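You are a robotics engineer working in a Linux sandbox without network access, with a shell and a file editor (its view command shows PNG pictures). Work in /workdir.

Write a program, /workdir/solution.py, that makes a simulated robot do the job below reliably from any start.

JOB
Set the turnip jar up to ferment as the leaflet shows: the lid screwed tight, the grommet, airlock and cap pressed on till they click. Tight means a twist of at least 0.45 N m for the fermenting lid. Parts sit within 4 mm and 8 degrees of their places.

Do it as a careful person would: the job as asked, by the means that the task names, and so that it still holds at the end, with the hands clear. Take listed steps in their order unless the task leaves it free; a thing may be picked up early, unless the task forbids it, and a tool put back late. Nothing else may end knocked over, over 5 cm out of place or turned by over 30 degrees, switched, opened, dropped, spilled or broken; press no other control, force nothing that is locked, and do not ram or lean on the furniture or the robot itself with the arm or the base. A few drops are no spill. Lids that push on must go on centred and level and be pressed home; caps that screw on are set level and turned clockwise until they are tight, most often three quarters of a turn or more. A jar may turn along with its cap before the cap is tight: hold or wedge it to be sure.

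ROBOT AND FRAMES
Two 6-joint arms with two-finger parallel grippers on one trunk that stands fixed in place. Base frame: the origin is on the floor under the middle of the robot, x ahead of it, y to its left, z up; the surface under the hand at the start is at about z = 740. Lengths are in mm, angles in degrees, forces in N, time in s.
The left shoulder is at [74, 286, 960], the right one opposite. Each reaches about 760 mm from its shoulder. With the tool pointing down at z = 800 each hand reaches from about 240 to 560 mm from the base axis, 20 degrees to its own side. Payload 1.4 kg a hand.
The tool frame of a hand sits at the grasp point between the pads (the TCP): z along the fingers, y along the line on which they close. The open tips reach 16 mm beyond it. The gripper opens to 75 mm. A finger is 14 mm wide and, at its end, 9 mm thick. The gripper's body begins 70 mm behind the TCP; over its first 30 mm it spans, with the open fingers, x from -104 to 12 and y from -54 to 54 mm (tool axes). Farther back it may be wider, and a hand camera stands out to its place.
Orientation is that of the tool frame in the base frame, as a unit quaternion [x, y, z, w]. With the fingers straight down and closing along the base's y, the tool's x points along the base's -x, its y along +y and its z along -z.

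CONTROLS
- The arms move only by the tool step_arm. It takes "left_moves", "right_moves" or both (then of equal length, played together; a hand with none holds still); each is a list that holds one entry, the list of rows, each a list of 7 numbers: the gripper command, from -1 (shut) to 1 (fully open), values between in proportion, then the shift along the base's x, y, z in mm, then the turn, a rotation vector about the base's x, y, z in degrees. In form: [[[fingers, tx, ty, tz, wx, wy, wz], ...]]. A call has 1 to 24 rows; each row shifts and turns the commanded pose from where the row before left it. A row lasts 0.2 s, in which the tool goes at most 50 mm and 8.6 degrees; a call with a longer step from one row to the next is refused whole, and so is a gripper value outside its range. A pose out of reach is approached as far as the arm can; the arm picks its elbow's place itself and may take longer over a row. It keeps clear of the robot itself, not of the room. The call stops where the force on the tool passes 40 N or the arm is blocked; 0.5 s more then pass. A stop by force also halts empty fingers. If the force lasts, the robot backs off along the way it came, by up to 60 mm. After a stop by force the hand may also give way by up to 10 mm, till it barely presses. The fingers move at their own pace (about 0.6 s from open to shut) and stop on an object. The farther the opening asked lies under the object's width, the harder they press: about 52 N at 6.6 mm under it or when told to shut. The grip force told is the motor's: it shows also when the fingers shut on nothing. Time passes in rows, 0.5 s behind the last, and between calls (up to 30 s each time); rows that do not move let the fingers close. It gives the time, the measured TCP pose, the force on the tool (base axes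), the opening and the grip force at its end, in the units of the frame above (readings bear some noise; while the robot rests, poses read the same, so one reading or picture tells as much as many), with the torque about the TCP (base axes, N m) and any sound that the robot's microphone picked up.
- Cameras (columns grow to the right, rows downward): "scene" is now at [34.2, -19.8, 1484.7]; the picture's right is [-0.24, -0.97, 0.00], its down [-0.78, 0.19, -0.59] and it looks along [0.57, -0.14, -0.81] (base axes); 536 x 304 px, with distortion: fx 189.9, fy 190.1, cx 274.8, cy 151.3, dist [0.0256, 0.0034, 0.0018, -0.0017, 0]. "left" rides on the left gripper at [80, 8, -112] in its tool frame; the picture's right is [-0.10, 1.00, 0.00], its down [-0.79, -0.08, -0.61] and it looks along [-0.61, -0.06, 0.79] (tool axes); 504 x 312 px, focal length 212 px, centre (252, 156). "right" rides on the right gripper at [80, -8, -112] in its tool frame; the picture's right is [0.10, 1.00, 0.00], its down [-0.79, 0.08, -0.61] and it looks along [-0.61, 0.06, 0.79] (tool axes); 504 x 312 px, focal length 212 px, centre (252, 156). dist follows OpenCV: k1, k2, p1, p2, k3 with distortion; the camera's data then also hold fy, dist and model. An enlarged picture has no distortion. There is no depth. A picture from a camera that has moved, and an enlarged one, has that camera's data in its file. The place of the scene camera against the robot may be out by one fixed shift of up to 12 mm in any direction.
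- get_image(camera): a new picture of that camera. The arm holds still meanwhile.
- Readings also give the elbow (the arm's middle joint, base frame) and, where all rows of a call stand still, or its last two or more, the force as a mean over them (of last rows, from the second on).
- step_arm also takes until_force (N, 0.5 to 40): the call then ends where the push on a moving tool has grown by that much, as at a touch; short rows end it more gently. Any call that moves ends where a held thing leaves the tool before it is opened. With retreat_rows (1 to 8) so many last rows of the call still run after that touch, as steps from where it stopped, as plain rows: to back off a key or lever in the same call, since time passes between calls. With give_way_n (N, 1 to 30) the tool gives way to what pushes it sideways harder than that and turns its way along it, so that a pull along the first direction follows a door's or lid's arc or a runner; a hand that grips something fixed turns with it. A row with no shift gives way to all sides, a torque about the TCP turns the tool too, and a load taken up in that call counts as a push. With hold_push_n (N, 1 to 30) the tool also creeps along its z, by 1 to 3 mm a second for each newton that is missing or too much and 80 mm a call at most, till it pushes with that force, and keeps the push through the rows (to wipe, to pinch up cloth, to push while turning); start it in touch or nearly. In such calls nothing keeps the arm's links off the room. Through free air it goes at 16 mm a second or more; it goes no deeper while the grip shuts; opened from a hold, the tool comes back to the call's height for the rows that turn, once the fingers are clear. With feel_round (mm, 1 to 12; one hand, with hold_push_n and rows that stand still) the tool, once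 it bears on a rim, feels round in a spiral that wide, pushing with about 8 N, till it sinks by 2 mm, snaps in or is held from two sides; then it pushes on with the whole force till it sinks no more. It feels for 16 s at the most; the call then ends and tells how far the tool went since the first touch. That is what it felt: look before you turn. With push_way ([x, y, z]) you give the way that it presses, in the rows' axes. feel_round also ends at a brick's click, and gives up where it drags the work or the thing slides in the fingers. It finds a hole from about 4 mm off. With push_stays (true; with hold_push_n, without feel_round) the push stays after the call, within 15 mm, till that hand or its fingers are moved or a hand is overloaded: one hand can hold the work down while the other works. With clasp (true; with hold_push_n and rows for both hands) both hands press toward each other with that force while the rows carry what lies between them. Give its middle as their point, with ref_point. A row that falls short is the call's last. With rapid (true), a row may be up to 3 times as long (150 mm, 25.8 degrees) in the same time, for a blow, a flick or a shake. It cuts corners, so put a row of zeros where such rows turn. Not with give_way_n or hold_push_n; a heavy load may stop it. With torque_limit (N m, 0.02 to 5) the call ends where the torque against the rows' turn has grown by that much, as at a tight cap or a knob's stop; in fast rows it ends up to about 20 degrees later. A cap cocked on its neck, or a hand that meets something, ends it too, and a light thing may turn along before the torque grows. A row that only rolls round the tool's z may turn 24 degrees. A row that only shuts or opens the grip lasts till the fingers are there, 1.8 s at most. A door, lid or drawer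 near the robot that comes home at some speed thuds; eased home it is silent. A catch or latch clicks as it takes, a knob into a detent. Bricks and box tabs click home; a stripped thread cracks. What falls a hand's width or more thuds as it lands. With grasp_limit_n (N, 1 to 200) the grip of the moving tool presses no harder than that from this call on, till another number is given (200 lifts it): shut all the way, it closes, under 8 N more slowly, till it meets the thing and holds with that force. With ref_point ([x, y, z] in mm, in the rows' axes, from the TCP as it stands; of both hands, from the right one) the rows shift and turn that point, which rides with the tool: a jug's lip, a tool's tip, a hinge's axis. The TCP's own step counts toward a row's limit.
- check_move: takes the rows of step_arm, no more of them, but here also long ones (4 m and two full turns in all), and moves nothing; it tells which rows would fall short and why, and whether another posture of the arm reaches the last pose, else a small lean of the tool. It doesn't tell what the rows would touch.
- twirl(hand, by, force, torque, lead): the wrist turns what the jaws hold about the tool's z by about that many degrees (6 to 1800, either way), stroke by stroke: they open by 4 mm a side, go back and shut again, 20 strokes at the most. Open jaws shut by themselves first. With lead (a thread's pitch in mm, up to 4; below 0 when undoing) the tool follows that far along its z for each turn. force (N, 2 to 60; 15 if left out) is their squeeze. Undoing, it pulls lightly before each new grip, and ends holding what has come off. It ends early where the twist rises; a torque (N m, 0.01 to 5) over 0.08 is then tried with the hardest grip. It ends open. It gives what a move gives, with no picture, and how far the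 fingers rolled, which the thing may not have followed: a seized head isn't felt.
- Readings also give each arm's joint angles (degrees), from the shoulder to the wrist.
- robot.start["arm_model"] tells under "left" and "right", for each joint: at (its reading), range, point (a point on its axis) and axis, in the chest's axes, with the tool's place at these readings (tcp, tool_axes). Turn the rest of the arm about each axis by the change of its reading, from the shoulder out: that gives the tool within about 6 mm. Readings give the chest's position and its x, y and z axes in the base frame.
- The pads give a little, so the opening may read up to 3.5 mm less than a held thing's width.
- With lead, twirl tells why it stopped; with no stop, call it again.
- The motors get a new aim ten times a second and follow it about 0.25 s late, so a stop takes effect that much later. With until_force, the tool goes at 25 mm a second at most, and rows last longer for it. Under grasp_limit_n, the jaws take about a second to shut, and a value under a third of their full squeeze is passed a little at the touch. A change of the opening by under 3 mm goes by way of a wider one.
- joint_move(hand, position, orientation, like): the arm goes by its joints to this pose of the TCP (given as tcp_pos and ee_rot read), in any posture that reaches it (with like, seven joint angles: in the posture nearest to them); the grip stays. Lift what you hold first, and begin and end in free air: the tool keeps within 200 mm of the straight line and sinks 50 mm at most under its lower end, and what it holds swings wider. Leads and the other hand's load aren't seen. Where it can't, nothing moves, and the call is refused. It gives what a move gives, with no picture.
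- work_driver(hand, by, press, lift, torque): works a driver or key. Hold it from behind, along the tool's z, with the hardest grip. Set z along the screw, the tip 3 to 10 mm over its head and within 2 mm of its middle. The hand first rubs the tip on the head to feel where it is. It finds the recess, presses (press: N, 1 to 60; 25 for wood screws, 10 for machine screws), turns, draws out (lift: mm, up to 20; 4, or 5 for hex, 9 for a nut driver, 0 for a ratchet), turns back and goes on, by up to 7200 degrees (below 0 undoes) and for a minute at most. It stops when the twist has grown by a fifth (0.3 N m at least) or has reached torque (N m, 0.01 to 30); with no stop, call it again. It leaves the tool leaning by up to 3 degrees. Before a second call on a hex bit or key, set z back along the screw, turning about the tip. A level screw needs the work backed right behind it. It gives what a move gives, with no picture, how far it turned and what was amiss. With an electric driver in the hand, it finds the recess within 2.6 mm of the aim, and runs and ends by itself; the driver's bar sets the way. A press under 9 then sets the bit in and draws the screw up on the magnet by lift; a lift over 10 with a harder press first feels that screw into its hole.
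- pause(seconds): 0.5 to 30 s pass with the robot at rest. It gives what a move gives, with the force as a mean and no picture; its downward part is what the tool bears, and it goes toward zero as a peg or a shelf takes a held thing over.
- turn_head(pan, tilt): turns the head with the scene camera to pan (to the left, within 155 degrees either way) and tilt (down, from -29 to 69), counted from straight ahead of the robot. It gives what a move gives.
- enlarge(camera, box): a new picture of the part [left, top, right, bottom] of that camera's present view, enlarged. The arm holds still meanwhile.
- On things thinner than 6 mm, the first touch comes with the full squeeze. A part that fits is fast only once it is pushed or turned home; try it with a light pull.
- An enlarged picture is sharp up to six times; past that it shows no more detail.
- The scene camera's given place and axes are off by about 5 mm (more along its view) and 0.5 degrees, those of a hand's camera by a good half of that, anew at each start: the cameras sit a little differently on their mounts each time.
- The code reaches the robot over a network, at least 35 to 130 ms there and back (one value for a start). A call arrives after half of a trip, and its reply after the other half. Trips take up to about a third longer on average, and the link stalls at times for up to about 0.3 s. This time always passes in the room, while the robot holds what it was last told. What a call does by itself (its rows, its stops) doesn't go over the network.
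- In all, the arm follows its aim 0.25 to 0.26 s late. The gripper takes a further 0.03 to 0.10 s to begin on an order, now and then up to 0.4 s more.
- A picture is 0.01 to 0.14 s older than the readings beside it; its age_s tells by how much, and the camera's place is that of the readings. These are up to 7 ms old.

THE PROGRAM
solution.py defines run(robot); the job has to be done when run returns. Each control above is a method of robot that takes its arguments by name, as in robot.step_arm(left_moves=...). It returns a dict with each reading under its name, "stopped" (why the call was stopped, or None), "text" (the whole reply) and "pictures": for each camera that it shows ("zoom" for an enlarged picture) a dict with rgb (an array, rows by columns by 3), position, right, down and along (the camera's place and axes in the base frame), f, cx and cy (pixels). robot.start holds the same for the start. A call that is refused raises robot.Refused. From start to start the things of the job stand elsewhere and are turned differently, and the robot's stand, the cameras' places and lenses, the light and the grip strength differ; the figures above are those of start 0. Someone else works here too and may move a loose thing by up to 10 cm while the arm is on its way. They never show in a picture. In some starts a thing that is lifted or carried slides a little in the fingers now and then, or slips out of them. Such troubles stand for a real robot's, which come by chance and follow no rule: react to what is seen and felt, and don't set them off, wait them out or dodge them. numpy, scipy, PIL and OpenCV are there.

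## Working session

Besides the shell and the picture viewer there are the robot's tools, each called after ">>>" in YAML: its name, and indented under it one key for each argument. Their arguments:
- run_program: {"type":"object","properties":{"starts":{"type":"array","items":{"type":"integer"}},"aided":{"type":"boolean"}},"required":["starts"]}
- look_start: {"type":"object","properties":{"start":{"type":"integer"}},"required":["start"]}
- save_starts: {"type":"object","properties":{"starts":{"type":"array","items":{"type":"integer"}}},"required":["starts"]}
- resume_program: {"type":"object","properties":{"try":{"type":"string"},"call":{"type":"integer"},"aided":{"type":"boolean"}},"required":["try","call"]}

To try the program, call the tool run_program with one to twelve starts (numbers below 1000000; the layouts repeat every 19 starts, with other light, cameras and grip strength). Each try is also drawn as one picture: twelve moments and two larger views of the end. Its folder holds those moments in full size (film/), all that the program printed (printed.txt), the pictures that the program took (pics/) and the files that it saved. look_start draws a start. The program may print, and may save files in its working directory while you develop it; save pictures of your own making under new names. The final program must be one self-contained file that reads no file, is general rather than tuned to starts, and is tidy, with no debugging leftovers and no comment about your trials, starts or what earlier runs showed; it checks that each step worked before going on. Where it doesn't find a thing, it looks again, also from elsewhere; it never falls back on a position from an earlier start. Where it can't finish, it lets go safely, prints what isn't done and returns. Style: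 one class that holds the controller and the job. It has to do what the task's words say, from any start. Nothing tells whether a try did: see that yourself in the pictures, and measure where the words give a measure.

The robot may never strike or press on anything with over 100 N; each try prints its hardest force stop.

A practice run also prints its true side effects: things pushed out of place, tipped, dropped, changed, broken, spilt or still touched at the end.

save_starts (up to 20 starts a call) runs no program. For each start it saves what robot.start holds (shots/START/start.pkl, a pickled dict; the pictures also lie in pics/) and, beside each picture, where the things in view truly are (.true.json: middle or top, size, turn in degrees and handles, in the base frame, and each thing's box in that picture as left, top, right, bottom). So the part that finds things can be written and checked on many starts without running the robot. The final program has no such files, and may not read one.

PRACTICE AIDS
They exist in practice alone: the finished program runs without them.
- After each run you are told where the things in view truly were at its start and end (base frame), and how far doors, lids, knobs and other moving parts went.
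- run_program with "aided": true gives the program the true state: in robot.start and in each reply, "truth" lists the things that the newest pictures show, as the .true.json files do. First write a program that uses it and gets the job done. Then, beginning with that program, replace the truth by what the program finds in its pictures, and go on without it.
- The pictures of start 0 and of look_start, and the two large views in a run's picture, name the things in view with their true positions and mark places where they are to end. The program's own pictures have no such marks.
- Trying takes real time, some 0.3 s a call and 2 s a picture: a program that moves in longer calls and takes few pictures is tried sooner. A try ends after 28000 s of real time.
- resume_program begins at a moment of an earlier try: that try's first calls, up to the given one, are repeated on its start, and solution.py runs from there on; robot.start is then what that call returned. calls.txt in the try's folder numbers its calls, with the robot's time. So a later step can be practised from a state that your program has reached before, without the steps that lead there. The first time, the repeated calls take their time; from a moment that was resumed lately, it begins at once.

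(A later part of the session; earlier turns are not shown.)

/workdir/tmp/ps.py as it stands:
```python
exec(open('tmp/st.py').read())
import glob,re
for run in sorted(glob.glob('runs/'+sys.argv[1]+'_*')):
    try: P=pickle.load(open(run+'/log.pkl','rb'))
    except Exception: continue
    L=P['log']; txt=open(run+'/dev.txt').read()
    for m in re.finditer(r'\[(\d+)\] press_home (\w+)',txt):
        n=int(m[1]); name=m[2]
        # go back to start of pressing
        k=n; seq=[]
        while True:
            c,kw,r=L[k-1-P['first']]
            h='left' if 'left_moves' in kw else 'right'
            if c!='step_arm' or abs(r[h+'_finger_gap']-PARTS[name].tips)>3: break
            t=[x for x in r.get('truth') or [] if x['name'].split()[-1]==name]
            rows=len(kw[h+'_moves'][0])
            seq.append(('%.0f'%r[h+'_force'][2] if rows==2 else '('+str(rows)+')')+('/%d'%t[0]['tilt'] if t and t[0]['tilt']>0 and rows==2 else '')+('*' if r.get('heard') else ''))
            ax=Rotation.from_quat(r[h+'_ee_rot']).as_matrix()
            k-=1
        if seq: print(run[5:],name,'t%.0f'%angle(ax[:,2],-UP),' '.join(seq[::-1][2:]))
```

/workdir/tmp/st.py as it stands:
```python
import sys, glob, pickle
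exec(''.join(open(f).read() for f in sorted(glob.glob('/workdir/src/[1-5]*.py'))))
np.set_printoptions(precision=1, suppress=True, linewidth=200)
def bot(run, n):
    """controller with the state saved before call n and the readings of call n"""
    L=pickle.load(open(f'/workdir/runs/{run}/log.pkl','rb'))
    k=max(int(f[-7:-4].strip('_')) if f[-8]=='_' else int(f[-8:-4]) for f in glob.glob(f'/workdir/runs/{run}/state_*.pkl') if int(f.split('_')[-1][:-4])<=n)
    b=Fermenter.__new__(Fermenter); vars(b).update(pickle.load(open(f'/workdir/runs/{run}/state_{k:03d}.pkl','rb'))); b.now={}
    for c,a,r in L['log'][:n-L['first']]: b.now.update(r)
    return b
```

>>> run_program:
  starts: [57,60,62,63]
  aided: true

```text
start 57: the program ran to its end; ended at 1700 s after 757 calls; force stops 0; side effects: none; picture: runs/046_start57/film.png
truly, at the start (base frame, mm): turnip jar middle [545.0, -4.0, 815.0], turned 78.0 degrees; pickle follower middle [309.0, 190.0, 768.0], turned 14.0 degrees; stoneware weight middle [352.0, 22.0, 747.0], turned -129.0 degrees; stoneware weight middle [321.0, 309.0, 752.0], turned 110.0 degrees; jar gasket middle [527.0, 177.0, 761.0], turned -89.0 degrees; airlock bell middle [315.0, -85.0, 757.0], turned 97.0 degrees; fermenting lid middle [613.0, -346.0, 763.0], turned 91.0 degrees; lid grommet middle [442.0, -222.0, 758.0], turned 144.0 degrees; airlock cup middle [438.0, -285.0, 782.0], turned 110.0 degrees; airlock cap middle [447.0, -412.0, 747.0], turned 142.0 degrees; grey fermenting board middle [476.0, -255.0, 754.0], turned -90.0 degrees; white fermenting board middle [471.0, 231.0, 748.0], turned -89.0 degrees
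truly, at the end (base frame, mm): turnip jar middle [537.0, -9.0, 815.0], turned 61.0 degrees; pickle follower middle [548.0, 7.0, 862.0], turned -54.0 degrees; stoneware weight middle [549.0, 7.0, 849.0], turned -145.0 degrees; stoneware weight middle [548.0, 6.0, 863.0], turned 23.0 degrees; jar gasket middle [547.0, 9.0, 888.0], turned -130.0 degrees; airlock bell middle [547.0, 9.0, 951.0], turned 126.0 degrees; fermenting lid middle [548.0, 9.0, 895.0], turned -72.0 degrees; lid grommet middle [548.0, 9.0, 913.0], turned 172.0 degrees; airlock cup middle [548.0, 9.0, 940.0], turned 137.0 degrees; airlock cap middle [548.0, 9.0, 973.0], turned 141.0 degrees; grey fermenting board middle [476.0, -255.0, 754.0], turned -90.0 degrees; white fermenting board middle [470.0, 231.0, 748.0], turned -89.0 degrees
96:weight is not where it was seen | 546:cap does not go in | 604:cap does not go in | 692:cap does not go in | 757:Not done: a joint of airlock, which has sprung open

start 60: the program ran to its end; ended at 1189 s after 568 calls; force stops 0; side effects: none; picture: runs/046_start60/film.png
truly, at the start (base frame, mm): turnip jar middle [500.0, 24.0, 815.0], turned 172.0 degrees; pickle follower middle [417.0, 198.0, 772.0], turned 77.0 degrees; stoneware weight middle [475.0, 379.0, 755.0], turned 8.0 degrees; stoneware weight middle [375.0, 375.0, 751.0], turned -133.0 degrees; jar gasket middle [587.0, 226.0, 761.0], turned -87.0 degrees; airlock bell middle [531.0, -362.0, 757.0], turned 116.0 degrees; fermenting lid middle [535.0, -171.0, 766.0], turned -30.0 degrees; lid grommet middle [365.0, 17.0, 750.0], turned 62.0 degrees; airlock cup middle [625.0, -342.0, 774.0], turned 137.0 degrees; airlock cap middle [423.0, -189.0, 755.0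], turned -73.0 degrees; white fermenting board middle [530.0, 278.0, 748.0], turned -87.0 degrees; grey fermenting board middle [526.0, -205.0, 754.0], turned -90.0 degrees
truly, at the end (base frame, mm): turnip jar middle [462.0, 8.0, 815.0], turned 45.0 degrees; pickle follower middle [476.0, 25.0, 862.0], turned -58.0 degrees; stoneware weight middle [475.0, 24.0, 863.0], turned -148.0 degrees; stoneware weight middle [476.0, 24.0, 849.0], turned 70.0 degrees; jar gasket middle [477.0, 23.0, 888.0], turned 119.0 degrees; airlock bell middle [476.0, 24.0, 951.0], turned 166.0 degrees; fermenting lid middle [477.0, 23.0, 895.0], turned 38.0 degrees; lid grommet middle [477.0, 23.0, 913.0], turned 72.0 degrees; airlock cup middle [477.0, 23.0, 940.0], turned 176.0 degrees; airlock cap middle [477.0, 23.0, 972.0], turned -64.0 degrees
525:cap does not go in | 568:Not done: a joint of airlock, which has sprung open

start 62: the program ran to its end; ended at 1209 s after 602 calls; force stops 0; side effects: none; picture: runs/046_start62/film.png
truly, at the start (base frame, mm): turnip jar middle [345.0, 78.0, 815.0], turned 107.0 degrees; pickle follower middle [307.0, 295.0, 772.0], turned 178.0 degrees; stoneware weight middle [308.0, 439.0, 755.0], turned 109.0 degrees; stoneware weight middle [499.0, 431.0, 755.0], turned 104.0 degrees; jar gasket middle [465.0, 261.0, 761.0], turned -93.0 degrees; airlock bell middle [332.0, -57.0, 765.0], turned 25.0 degrees; fermenting lid middle [470.0, -124.0, 766.0], turned 4.0 degrees; lid grommet middle [510.0, 79.0, 750.0], turned 133.0 degrees; airlock cup middle [269.0, -123.0, 774.0], turned -13.0 degrees; airlock cap middle [340.0, -316.0, 747.0], turned 86.0 degrees; white fermenting board middle [413.0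, 319.0, 748.0], turned -93.0 degrees; grey fermenting board middle [426.0, -155.0, 754.0], turned -90.0 degrees
truly, at the end (base frame, mm): turnip jar middle [341.0, 84.0, 815.0], turned 96.0 degrees; pickle follower middle [339.0, 105.0, 862.0], turned 177.0 degrees; stoneware weight middle [339.0, 104.0, 863.0], turned 33.0 degrees; jar gasket middle [339.0, 105.0, 888.0], turned -131.0 degrees; airlock bell middle [337.0, 103.0, 951.0], turned 44.0 degrees; fermenting lid middle [338.0, 104.0, 895.0], turned -150.0 degrees; lid grommet middle [338.0, 104.0, 914.0], turned 132.0 degrees; airlock cup middle [338.0, 104.0, 940.0], turned -27.0 degrees; airlock cap middle [339.0, 104.0, 973.0], turned 104.0 degrees; white fermenting board middle [413.0, 319.0, 748.0], turned -93.0 degrees; grey fermenting board middle [426.0, -155.0, 754.0], turned -90.0 degrees
378:left hand has met something | 412:cup is not where it was seen | 602:The jar is set up.

start 63: the program ran to its end; ended at 1141 s after 548 calls; force stops 0; side effects: none; picture: runs/046_start63/film.png
truly, at the start (base frame, mm): turnip jar middle [407.0, 32.0, 815.0], turned -81.0 degrees; pickle follower middle [366.0, 247.0, 772.0], turned -155.0 degrees; stoneware weight middle [507.0, 360.0, 755.0], turned -103.0 degrees; stoneware weight middle [309.0, 343.0, 747.0], turned 90.0 degrees; jar gasket middle [548.0, 224.0, 761.0], turned -88.0 degrees; airlock bell middle [319.0, -250.0, 757.0], turned 129.0 degrees; fermenting lid middle [567.0, -146.0, 766.0], turned -5.0 degrees; lid grommet middle [381.0, -104.0, 758.0], turned -91.0 degrees; airlock cup middle [607.0, -283.0, 782.0], turned -83.0 degrees; airlock cap middle [448.0, -335.0, 752.0], turned -151.0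 degrees; grey fermenting board middle [482.0, -197.0, 754.0], turned -87.0 degrees; white fermenting board middle [491.0, 277.0, 748.0], turned -88.0 degrees
truly, at the end (base frame, mm): turnip jar middle [406.0, 35.0, 815.0], turned -93.0 degrees; pickle follower middle [404.0, 15.0, 862.0], turned 165.0 degrees; stoneware weight middle [404.0, 16.0, 849.0], turned -156.0 degrees; jar gasket middle [405.0, 14.0, 888.0], turned -136.0 degrees; airlock bell middle [403.0, 14.0, 951.0], turned 118.0 degrees; fermenting lid middle [405.0, 14.0, 895.0], turned -173.0 degrees; lid grommet middle [405.0, 14.0, 913.0], turned -103.0 degrees; airlock cup middle [405.0, 14.0, 940.0], turned -43.0 degrees; airlock cap middle [405.0, 14.0, 972.0], turned 20.0 degrees; white fermenting board middle [491.0, 277.0, 748.0], turned -88.0 degrees; grey fermenting board middle [482.0, -197.0, 754.0], turned -87.0 degrees
486:cap does not go in | 548:Not done: a joint of airlock, which has sprung open
```

```bash
cd /workdir; python tmp/ps.py 046; for s in 57 60 63 62; do echo == $s; awk '/step 6 cup/{p=1} p' runs/046_start$s/dev.txt | grep -v "inspect\|pick\|grasp\|sight\|vantage\|hollow" | sed 's/np.float64//g' | cut -c1-135 > tmp/o$s.txt; grep "HEARD\|press_home\|enter\|RAISE" tmp/o$s.txt; done
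```

```text
046_start57 grommet t48 (11) (11) (9) 2/1 3/1 4/1 5* (3)
046_start57 cup t45 (11) (9) 2 1 2 3 5* (3)
046_start57 cap t42 (12) (13) (9) 1 6 7/1 5/1 7/1 9/1 6/1 8/1 9/1 (11) (10)* (3)
046_start60 cup t38 (12) (9) 1 2 6 4* (3)
046_start60 cap t31 (9) -2 2 2 -1 1 8 10 14* (3)
046_start62 grommet t36 (11) (11) (9) 2/1 2/1 3/1 4/1 6/1 5* (3)
046_start62 cup t67 (9) 1/1 2* (3)
046_start62 cap t31 (9) 1 0 3 2 5 7 5 9 9 (11)* (3)
046_start63 grommet t32 (9) 0 2 3 4/1 5* (3)
046_start63 cup t32 (9) 1 1 2 2/1 4/1 7* (3)
046_start63 cap t25 (9) -0 1 4 4/1 4/1 5/2 8/2 9/2 8/2 (10) (10) (10) (10) (3) (9) (16) (12) (9) -0 2/1 4/1 3/2 5/2 6/2 10/2 12/2 11/1* (3)
== 57
[430] enter True [ 0.9 -0.4 11.3] 19.0
[443] HEARD snap [1.4, 1.6, 4.6]
[444] press_home cup high11.3 clicks 2 [('gro', 914.0, 0), ('cup', 940.0, 0)]
[546] enter False [-1.3 -1.1 15.4] 9.0
[546] RAISE step RuntimeError('the cap does not go in') sc0.79/0.71
[582] HEARD pop [5.7, 3.1, 1.1]
[604] enter False [ 0.1 -0.7  9.7] 9.0
[604] RAISE step RuntimeError('the cap does not go in') sc0.82/0.69
[692] enter False [ 0.5 -2.4 13.2] 9.0
[692] RAISE step RuntimeError('the cap does not go in') sc0.71/0.80
[731] enter True [-0.3  1.9  3. ] 9.0
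[750] HEARD snap [-4.4, 2.5, -2.9]
[751] press_home cap high3.0 clicks 2 [('gro', 913.0, 0), ('cup', 940.0, 0), ('cap', 973.0, 0)]
== 60
[419] enter True [ 0.8 -0.7 12.1] 19.0
[431] HEARD snap [0.6, 0.0, 3.9]
[432] press_home cup high12.1 clicks 2 [('gro', 914.0, 0), ('cup', 940.0, 0)]
[511] HEARD pop [-2.1, -2.0, 0.1]
[525] enter False [ 0.9 -0.1 17. ] 9.0
[525] RAISE step RuntimeError('the cap does not go in') sc0.72/0.68
[547] enter True [0.5 0.4 2. ] 9.0
[561] HEARD snap [2.2, 2.9, 13.6]
[562] press_home cap high2.0 clicks 2 [('gro', 913.0, 0), ('cup', 940.0, 0), ('cap', 972.0, 0)]
== 63
[376] enter True [ 0.6 -0.9  7.7] 19.0
[389] HEARD snap [2.2, 1.0, 6.6]
[390] press_home cup high7.7 clicks 2 [('gro', 914.0, 0), ('cup', 940.0, 0)]
[457] HEARD pop [-1.1, -1.6, 2.1]
[486] enter False [-1.5 -1.2 15.6] 9.0
[486] RAISE step RuntimeError('the cap does not go in') sc0.70/0.66
[508] enter True [0.2 0.7 2.3] 9.0
[541] HEARD snap [-3.6, -2.5, 10.9]
[542] press_home cap high2.3 clicks 2 [('gro', 914.0, 0), ('cup', 940.0, 0), ('cap', 972.0, 0)]
== 62
[378] RAISE step RuntimeError('the left hand has met something') sc0.78/0.78
[483] enter True [ 1.2  0.2 14. ] 19.0
[492] HEARD snap [-1.6, 0.7, 2.5]
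[493] press_home cup high14.0 clicks 2 [('gro', 914.0, 0), ('cup', 940.0, 0)]
[578] enter True [ 1.3 -0.1  2.2] 9.0
[594] HEARD snap [0.3, -0.2, -0.5]
[595] press_home cap high2.2 clicks 3 [('gro', 914.0, 0), ('cup', 940.0, 0), ('cap', 973.0, 0)]
```

```bash
cd /workdir && for s in 57 60 63; do echo == $s; awk '/step 8 cap/{p=1} p' tmp/o$s.txt | grep -v "survey\|Trouble" | head -44 | cut -c1-120; done
```

```text
== 57
[477] --- step 8 cap 1024s cpu88
[492] load sc0.91/0.69 n1 gap 40.9 [ 2.8  0.3 10. ] phi45 [ 445.5 -414.2  789. ] T0.7 err[ 0.5 -2.2 -1. ] T0 y142
[492] onward right L2 a0 r0 tilt45 cost0.7 to hd30 
[497] load sc0.87/0.70 n1 gap 40.9 [ 2.4  0.5 10.3] phi45 [550.9   7.3 985. ] T1.5 err[ 4.9 -1.7 -1. ] T2 y131
[498] refit cup sc0.79/0.71 [551.8   8.1 939.1] T1.6 err[ 3.8 -0.9 -0.9] T0 y139 
[502]   slide 11.7 cap [-1.6 -1.4  7.5] [-1.9, -2.0, 0.8] true [-2.  0. 41.]
[503]   slide 6.1 cap [-1.6 -1.   7.4] [0.5, 0.8, 1.9] true [-2.  0. 41.]
[504]   slide -9.0 cap [-1.8 -0.4 13.7] [3.2, 1.8, -0.4] true [-2.  0. 45.]
[508]   slide 19.2 cap [0.6 0.4 6.2] [-0.7, -1.6, 2.5] true [ 1.  0. 40.]
[509]   slide 4.7 cap [0.7 0.4 6. ] [-2.3, -1.9, 2.6] true [ 1.  0. 39.]
[510]   slide -9.0 cap [ 1.   0.6 10.2] [3.4, 2.4, -0.2] true [ 1.  2. 42.]
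[514]   slide 10.8 cap [-2.7 -0.3  8.2] [-2.2, -2.2, 0.4] true [-2.  0. 41.]
[515]   slide 6.7 cap [-1.8  0.   7.3] [-6.6, -4.0, -1.2] true [-2.  0. 40.]
[516]   slide -9.0 cap [-1.4 -0.2  9.8] [-0.5, 0.4, -3.4] true [-1.  1. 41.]
[520]   slide 5.9 cap [-0.9  0.7  6.1] [-5.4, -4.0, -1.7] true [ 0.  0. 39.]
[521]   slide 4.7 cap [0.  0.8 6.2] [-3.5, -1.4, 0.5] true [ 0.  0. 39.]
[522]   slide -9.0 cap [ 1.5  1.1 21.1] [7.8, 4.8, 3.0] true [ 2.  2. 53.]
[526]   slide 15.8 cap [ 0.8 -1.   6. ] [-5.3, -3.4, 0.5] true [ 0.  1. 39.]
[527]   slide 4.6 cap [ 1.  -0.9  5.7] [-2.4, -0.5, 2.7] true [ 0.  0. 39.]
[528]   slide -9.0 cap [ 1.  -0.8  7.8] [2.9, 1.1, -1.9] true [ 0.  1. 39.]
[532]   slide 16.2 cap [-2.4  1.2  8.4] [-4.1, -1.9, -0.3] true [-3.  2. 42.]
[533]   slide 7.0 cap [-2.2  1.   8.4] [1.9, 0.6, 2.6] true [-2.  2. 41.]
[534]   slide -9.0 cap [-2.4  0.9 20.1] [2.4, 1.7, -1.3] true [-3.  2. 52.]
[538]   slide 11.9 cap [ 0.9 -1.   7.5] [-3.9, -2.5, -0.4] true [ 0.  1. 40.]
[539]   slide 6.0 cap [ 0.8 -1.3  7.2] [0.4, 0.2, 1.7] true [ 0.  1. 40.]
[540]   slide -9.0 cap [-0.3 -1.3 16. ] [3.7, 2.7, -0.7] true [-1.  0. 48.]
[544]   slide 15.4 cap [-1.4 -2.   8.3] [-1.6, -0.2, 1.2] true [-2.  0. 41.]
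[545]   slide 6.8 cap [-0.6 -0.5  6.7] [-0.1, 0.0, 1.1] true [-1.  1. 40.]
[546]   slide -9.0 cap [-1.2 -1.  15.4] [2.7, 2.1, -0.7] true [-1.  0. 47.]
[546] enter False [-1.3 -1.1 15.4] 9.0
[546] RAISE step RuntimeError('the cap does not go in') sc0.79/0.71
[548] --- step 8 cap 1210s cpu94
[558] onward right L2 a0 r0 tilt45 cost3.3 to hd50 
[563] load sc0.88/0.70 n1 gap 40.9 [ 2.7  0.2 10.3] phi45 [552.4   7.5 984.5] T2.1 err[ 4.4 -1.5 -0.5] T2 y151
[564] refit cup sc0.82/0.69 [551.7   8.3 939.8] T1.3 err[ 3.7 -0.7 -0.2] T0 y139 
[568]   slide 15.6 cap [-1.   1.   5.8] [-0.3, -0.5, 2.4] true [ 0.  1. 40.]
[569]   slide 4.3 cap [-0.6  0.6  5.6] [-4.6, -3.2, 0.1] true [ 0.  1. 39.]
[570]   slide -9.0 cap [-0.6  0.6  8.7] [-0.6, 0.0, -3.0] true [ 0.  1. 41.]
[572]   slide 16.3 cap [-1.6 -0.7  6.7] [-2.7, -1.7, 0.7] true [-2. -1. 41.]
[573]   slide 5.2 cap [-1.3 -0.7  6. ] [-4.2, -2.5, 0.6] true [-1.  0. 40.]
[574]   slide -9.0 cap [-0.8 -1.2 12. ] [2.5, 1.6, 0.0] true [-1.  0. 44.]
[576]   slide 14.1 cap [-2.6  0.   7.1] [-2.9, -1.8, 0.5] true [-2.  0. 41.]
[577]   slide 5.6 cap [-2.6  0.3  7. ] [1.3, 0.6, 2.3] true [-2.  0. 41.]
[578]   slide -9.0 cap [-3.  -0.1 17.8] [2.2, 1.6, -0.3] true [-3.  0. 50.]
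== 60
[463] --- step 8 cap 956s cpu85
[478] load sc0.92/0.70 n1 gap 41.0 [4.  0.1 8.9] phi36 [ 426.6 -188.1  801.2] T0.4 err[ 2.6 -0.1  0.2] T0 y-74
[478] onward right L2 a0 r0 tilt35 cost0.4 to hd40 
[483] load sc0.87/0.70 n1 gap 41.0 [ 4.4 -0.6  8.9] phi36 [479.6  24.  987.1] T2.2 err[5.6 1.  1.1] T2 y-33
[484] refit cup sc0.72/0.68 [482.3  25.  940.3] T1.8 err[5.3 2.  0.3] T0 y177 
[486]   slide 15.1 cap [-0.1 -0.8  7.9] [-0.1, -0.9, 1.3] true [-1.  0. 40.]
[487]   slide 6.4 cap [ 0.2 -0.7  7.3] [0.6, 0.8, 2.8] true [-1.  0. 39.]
[488]   slide -9.0 cap [-0.  -1.2 18.3] [4.0, 2.6, 0.1] true [-1. -1. 49.]
[490]   slide 14.1 cap [ 0.7 -0.5  7.2] [0.3, 0.7, 2.1] true [-1.  0. 39.]
[491]   slide 5.7 cap [ 1.1 -0.2  6.8] [-5.1, -3.0, -1.1] true [-1.  0. 39.]
[492]   slide -9.0 cap [ 0.9 -0.7 13. ] [-0.1, 0.0, -2.3] true [-1.  0. 44.]
[496]   slide 15.8 cap [-1.1  1.9  8.3] [0.2, -1.2, 3.5] true [-2.  1. 40.]
[497]   slide 6.8 cap [-0.8  2.   7.6] [-0.4, -1.5, 2.0] true [-1.  1. 40.]
[498]   slide -9.0 cap [-1.   1.7 15.2] [3.9, 2.6, 0.2] true [-2.  1. 46.]
[502]   slide 21.6 cap [1.9 3.4 8.9] [-4.6, -3.4, 1.9] true [ 1.  3. 42.]
[503]   slide 7.5 cap [2.  3.6 9. ] [-4.3, -4.4, 3.1] true [ 1.  3. 42.]
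[504]   slide -9.0 cap [ 1.8  3.6 13. ] [2.9, 2.7, -0.1] true [ 1.  3. 44.]
[507]   slide 14.6 cap [ 1.1 -1.   7.4] [-1.8, -1.0, 1.7] true [ 0. -1. 40.]
[508]   slide 5.9 cap [ 1.2 -0.9  7.3] [-2.5, -2.0, 0.2] true [ 0. -1. 39.]
[509]   slide -9.0 cap [ 0.7 -0.5 13.2] [1.3, 1.8, -1.2] true [ 0. -1. 44.]
[511] HEARD pop [-2.1, -2.0, 0.1]
[511]   slide 15.0 cap [-1.2  0.2  8.5] [-2.1, -2.0, 0.1] true [-2. -2. 41.]
[512]   slide 7.0 cap [-0.7  0.4  8.3] [-1.7, -1.0, 1.9] true [-1. -1. 40.]
[513]   slide -9.0 cap [-0.5 -0.2 16.4] [1.2, 2.0, -1.1] true [-2.  0. 47.]
[517]   slide 15.4 cap [ 2.2 -0.8  7.4] [-3.2, -2.2, 1.2] true [ 0.  0. 40.]
[518]   slide 5.9 cap [ 2.  -0.3  7.2] [-6.0, -3.3, 0.0] true [ 0.  0. 39.]
[519]   slide -9.0 cap [ 2.1  0.5 12.8] [0.0, 1.0, -2.4] true [ 1.  0. 44.]
[523]   slide 15.5 cap [-0.6 -1.5  8.4] [-1.4, -1.5, 1.3] true [-2. -2. 41.]
[524]   slide 6.9 cap [ 0.9 -0.3  8. ] [-3.3, -2.6, 1.6] true [ 0. -1. 40.]
[525]   slide -9.0 cap [ 1.1 -0.1 17.1] [3.0, 1.9, -1.2] true [ 0.  0. 48.]
[525] enter False [ 0.9 -0.1 17. ] 9.0
[525] RAISE step RuntimeError('the cap does not go in') sc0.72/0.68
[527] --- step 8 cap 1119s cpu90
[536] onward right L2 a0 r0 tilt35 cost1.9 to hd10 
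[541] load sc0.90/0.70 n1 gap 40.9 [4.3 0.1 8.9] phi36 [482.3  24.7 988.7] T1.5 err[6.3 0.7 0.7] T1 y-64
[542] refit cup sc0.80/0.68 [481.7  24.7 942. ] T1.9 err[4.7 1.7 2. ] T0 y176 
[546]   slide 11.2 cap [ 0.4 -0.5  6.8] [-4.9, -3.6, -0.1] true [-1.  0. 40.]
[547]   slide 5.3 cap [0.4 0.3 2. ] [-2.6, -2.4, -0.4] true [ 0.  1. 35.]
[547] enter True [0.5 0.4 2. ] 9.0
[553]   slide 8.6 tips [-1.4 -1.2  4.5] [-0.2, 1.3, 2.3] true [ 0.  1. 33.]
[561] HEARD snap [2.2, 2.9, 13.6]
[562] press_home cap high2.0 clicks 2 [('gro', 913.0, 0), ('cup', 940.0, 0), ('cap', 972.0, 0)]
[564] refit cup sc0.99/0.11 [483.8  25.7 942. ] T2.1 err[6.8 2.7 2. ] T0 y176 
[564] confirm cap sc0.91/1.00 off [2.7 1.2 0.8] [485.5  25.9 975. ] T0.5 err[8.5 2.9 3. ] T0 y-64
== 63
[421] --- step 8 cap 872s cpu79
[436] load sc0.96/0.71 n1 gap 41.2 [ 1.5 -0.4 11.4] phi26 [ 447.1 -348.9  790.6] T14.3 err[ -1.9 -13.9  -2.4] T14 y-151
[436] onward right L2 a0 r0 tilt25 cost1.3 to hd40 
[442] load sc0.91/0.73 n1 gap 41.2 [ 2.   0.7 11.6] phi26 [402.7   4.7 985.6] T0.3 err[-0.3 -7.3 -0.4] T1 y-20
[443] refit cup sc0.70/0.66 [403.3   6.7 939.7] T2.4 err[-1.7 -7.3 -0.3] T0 y-43 
[447]   slide 12.2 cap [0.2 0.1 7.2] [-2.3, -2.7, 0.4] true [-2. -1. 40.]
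[448]   slide 5.8 cap [0.4 0.1 7. ] [-0.6, -1.8, 1.1] true [-2. -1. 40.]
[449]   slide -9.0 cap [ 0.4  0.1 10. ] [1.0, -0.4, -2.3] true [-2. -1. 42.]
[451]   slide 13.9 cap [-0.1  0.2  7.7] [-0.6, -0.5, 1.5] true [-2. -1. 41.]
[452]   slide 6.2 cap [-0.1  0.4  7.3] [-0.5, -0.6, 0.9] true [-2. -1. 40.]
[453]   slide -9.0 cap [-0.4  0.1 19.4] [2.9, 2.3, 1.2] true [-3. -1. 51.]
[457] HEARD pop [-1.1, -1.6, 2.1]
[457]   slide 12.1 cap [-2.2 -0.2  7.7] [-1.1, -1.6, 2.1] true [-4. -1. 41.]
[458]   slide 6.2 cap [-1.3 -0.4  7.7] [-4.1, -4.0, 2.0] true [-4. -1. 41.]
[459]   slide -9.0 cap [-0.9 -1.2 13.9] [1.7, 1.7, -0.1] true [-4. -1. 46.]
[463]   slide 11.8 cap [1.3 1.1 6.3] [-4.2, -4.6, 0.2] true [-1.  0. 39.]
[464]   slide 4.9 cap [2.1 0.7 5.9] [-3.1, -3.2, 0.1] true [-1.  0. 39.]
[465]   slide -9.0 cap [ 2.1  0.2 11.5] [-0.5, 0.1, -2.4] true [-1.  0. 43.]
[468]   slide 15.6 cap [ 1.1 -0.9  7. ] [-0.5, 0.2, 1.8] true [-2. -1. 40.]
[469]   slide 5.5 cap [ 2.2 -0.1  6. ] [-3.6, -4.7, -0.9] true [-1.  0. 39.]
[470]   slide -9.0 cap [ 2.  -0.5 11.4] [2.9, 3.4, -0.7] true [-1.  0. 43.]
[473]   slide 15.0 cap [0.1 1.2 7.3] [-2.7, -1.7, 0.5] true [-3.  1. 40.]
[474]   slide 5.8 cap [0.3 1.3 6.9] [-2.9, -3.1, 1.4] true [-2.  0. 40.]
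[475]   slide -9.0 cap [0.3 1.2 9.9] [0.8, 0.4, -1.2] true [-2.  0. 42.]
[479]   slide 14.4 cap [ 2.  -0.1  6.4] [-2.2, -1.4, 1.2] true [-1. -1. 39.]
[480]   slide 4.9 cap [2.1 0.4 5.7] [-1.5, -1.3, 1.8] true [-1.  0. 39.]
[481]   slide -9.0 cap [ 2.2 -0.3 11.3] [2.2, 2.7, -0.4] true [-1.  0. 43.]
[484]   slide 13.4 cap [-1.5 -0.7  7.6] [-2.1, -2.8, 1.9] true [-3. -2. 41.]
[485]   slide 6.2 cap [-1.4 -0.6  7.7] [-2.4, -2.6, 1.3] true [-3. -2. 41.]
[486]   slide -9.0 cap [-1.4 -1.1 15.6] [0.9, 0.8, -0.8] true [-3. -2. 47.]
[486] enter False [-1.5 -1.2 15.6] 9.0
[486] RAISE step RuntimeError('the cap does not go in') sc0.70/0.66
[488] --- step 8 cap 1039s cpu84
[497] onward right L2 a0 r0 tilt25 cost1.8 to hd80 
[502] load sc0.91/0.72 n1 gap 41.2 [ 1.4  0.8 11.4] phi26 [400.2   7.6 986.2] T2.3 err[-1.8 -7.4  0.2] T2 y19
[503] refit cup sc0.80/0.70 [402.8   7.1 939.5] T1.2 err[-2.2 -6.9 -0.5] T0 y-43 
[507]   slide 13.9 cap [0.4 0.3 4.5] [-3.1, -0.8, -0.6] true [ 0.  0. 36.]
[508]   slide 3.0 cap [0.1 0.5 2.2] [-2.7, -0.7, -0.3] true [ 0.  0. 34.]
[508] enter True [0.2 0.7 2.3] 9.0
[514]   slide 10.0 tips [ 0.7 -0.   2.6] [-2.3, -2.0, 0.1] true [ 0.  0. 33.]
[529]   slide -8.0 tips [ 1.7  1.1 11.2] [2.9, 2.0, 0.3] true [ 0.  0. 33.]
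[532]   slide 9.8 tips [-0.2 -0.1  1. ] [-1.7, -1.8, 1.1] true [ 0.  0. 33.]
[541] HEARD snap [-3.6, -2.5, 10.9]
[542] press_home cap high2.3 clicks 2 [('gro', 914.0, 0), ('cup', 940.0, 0), ('cap', 972.0, 0)]
```

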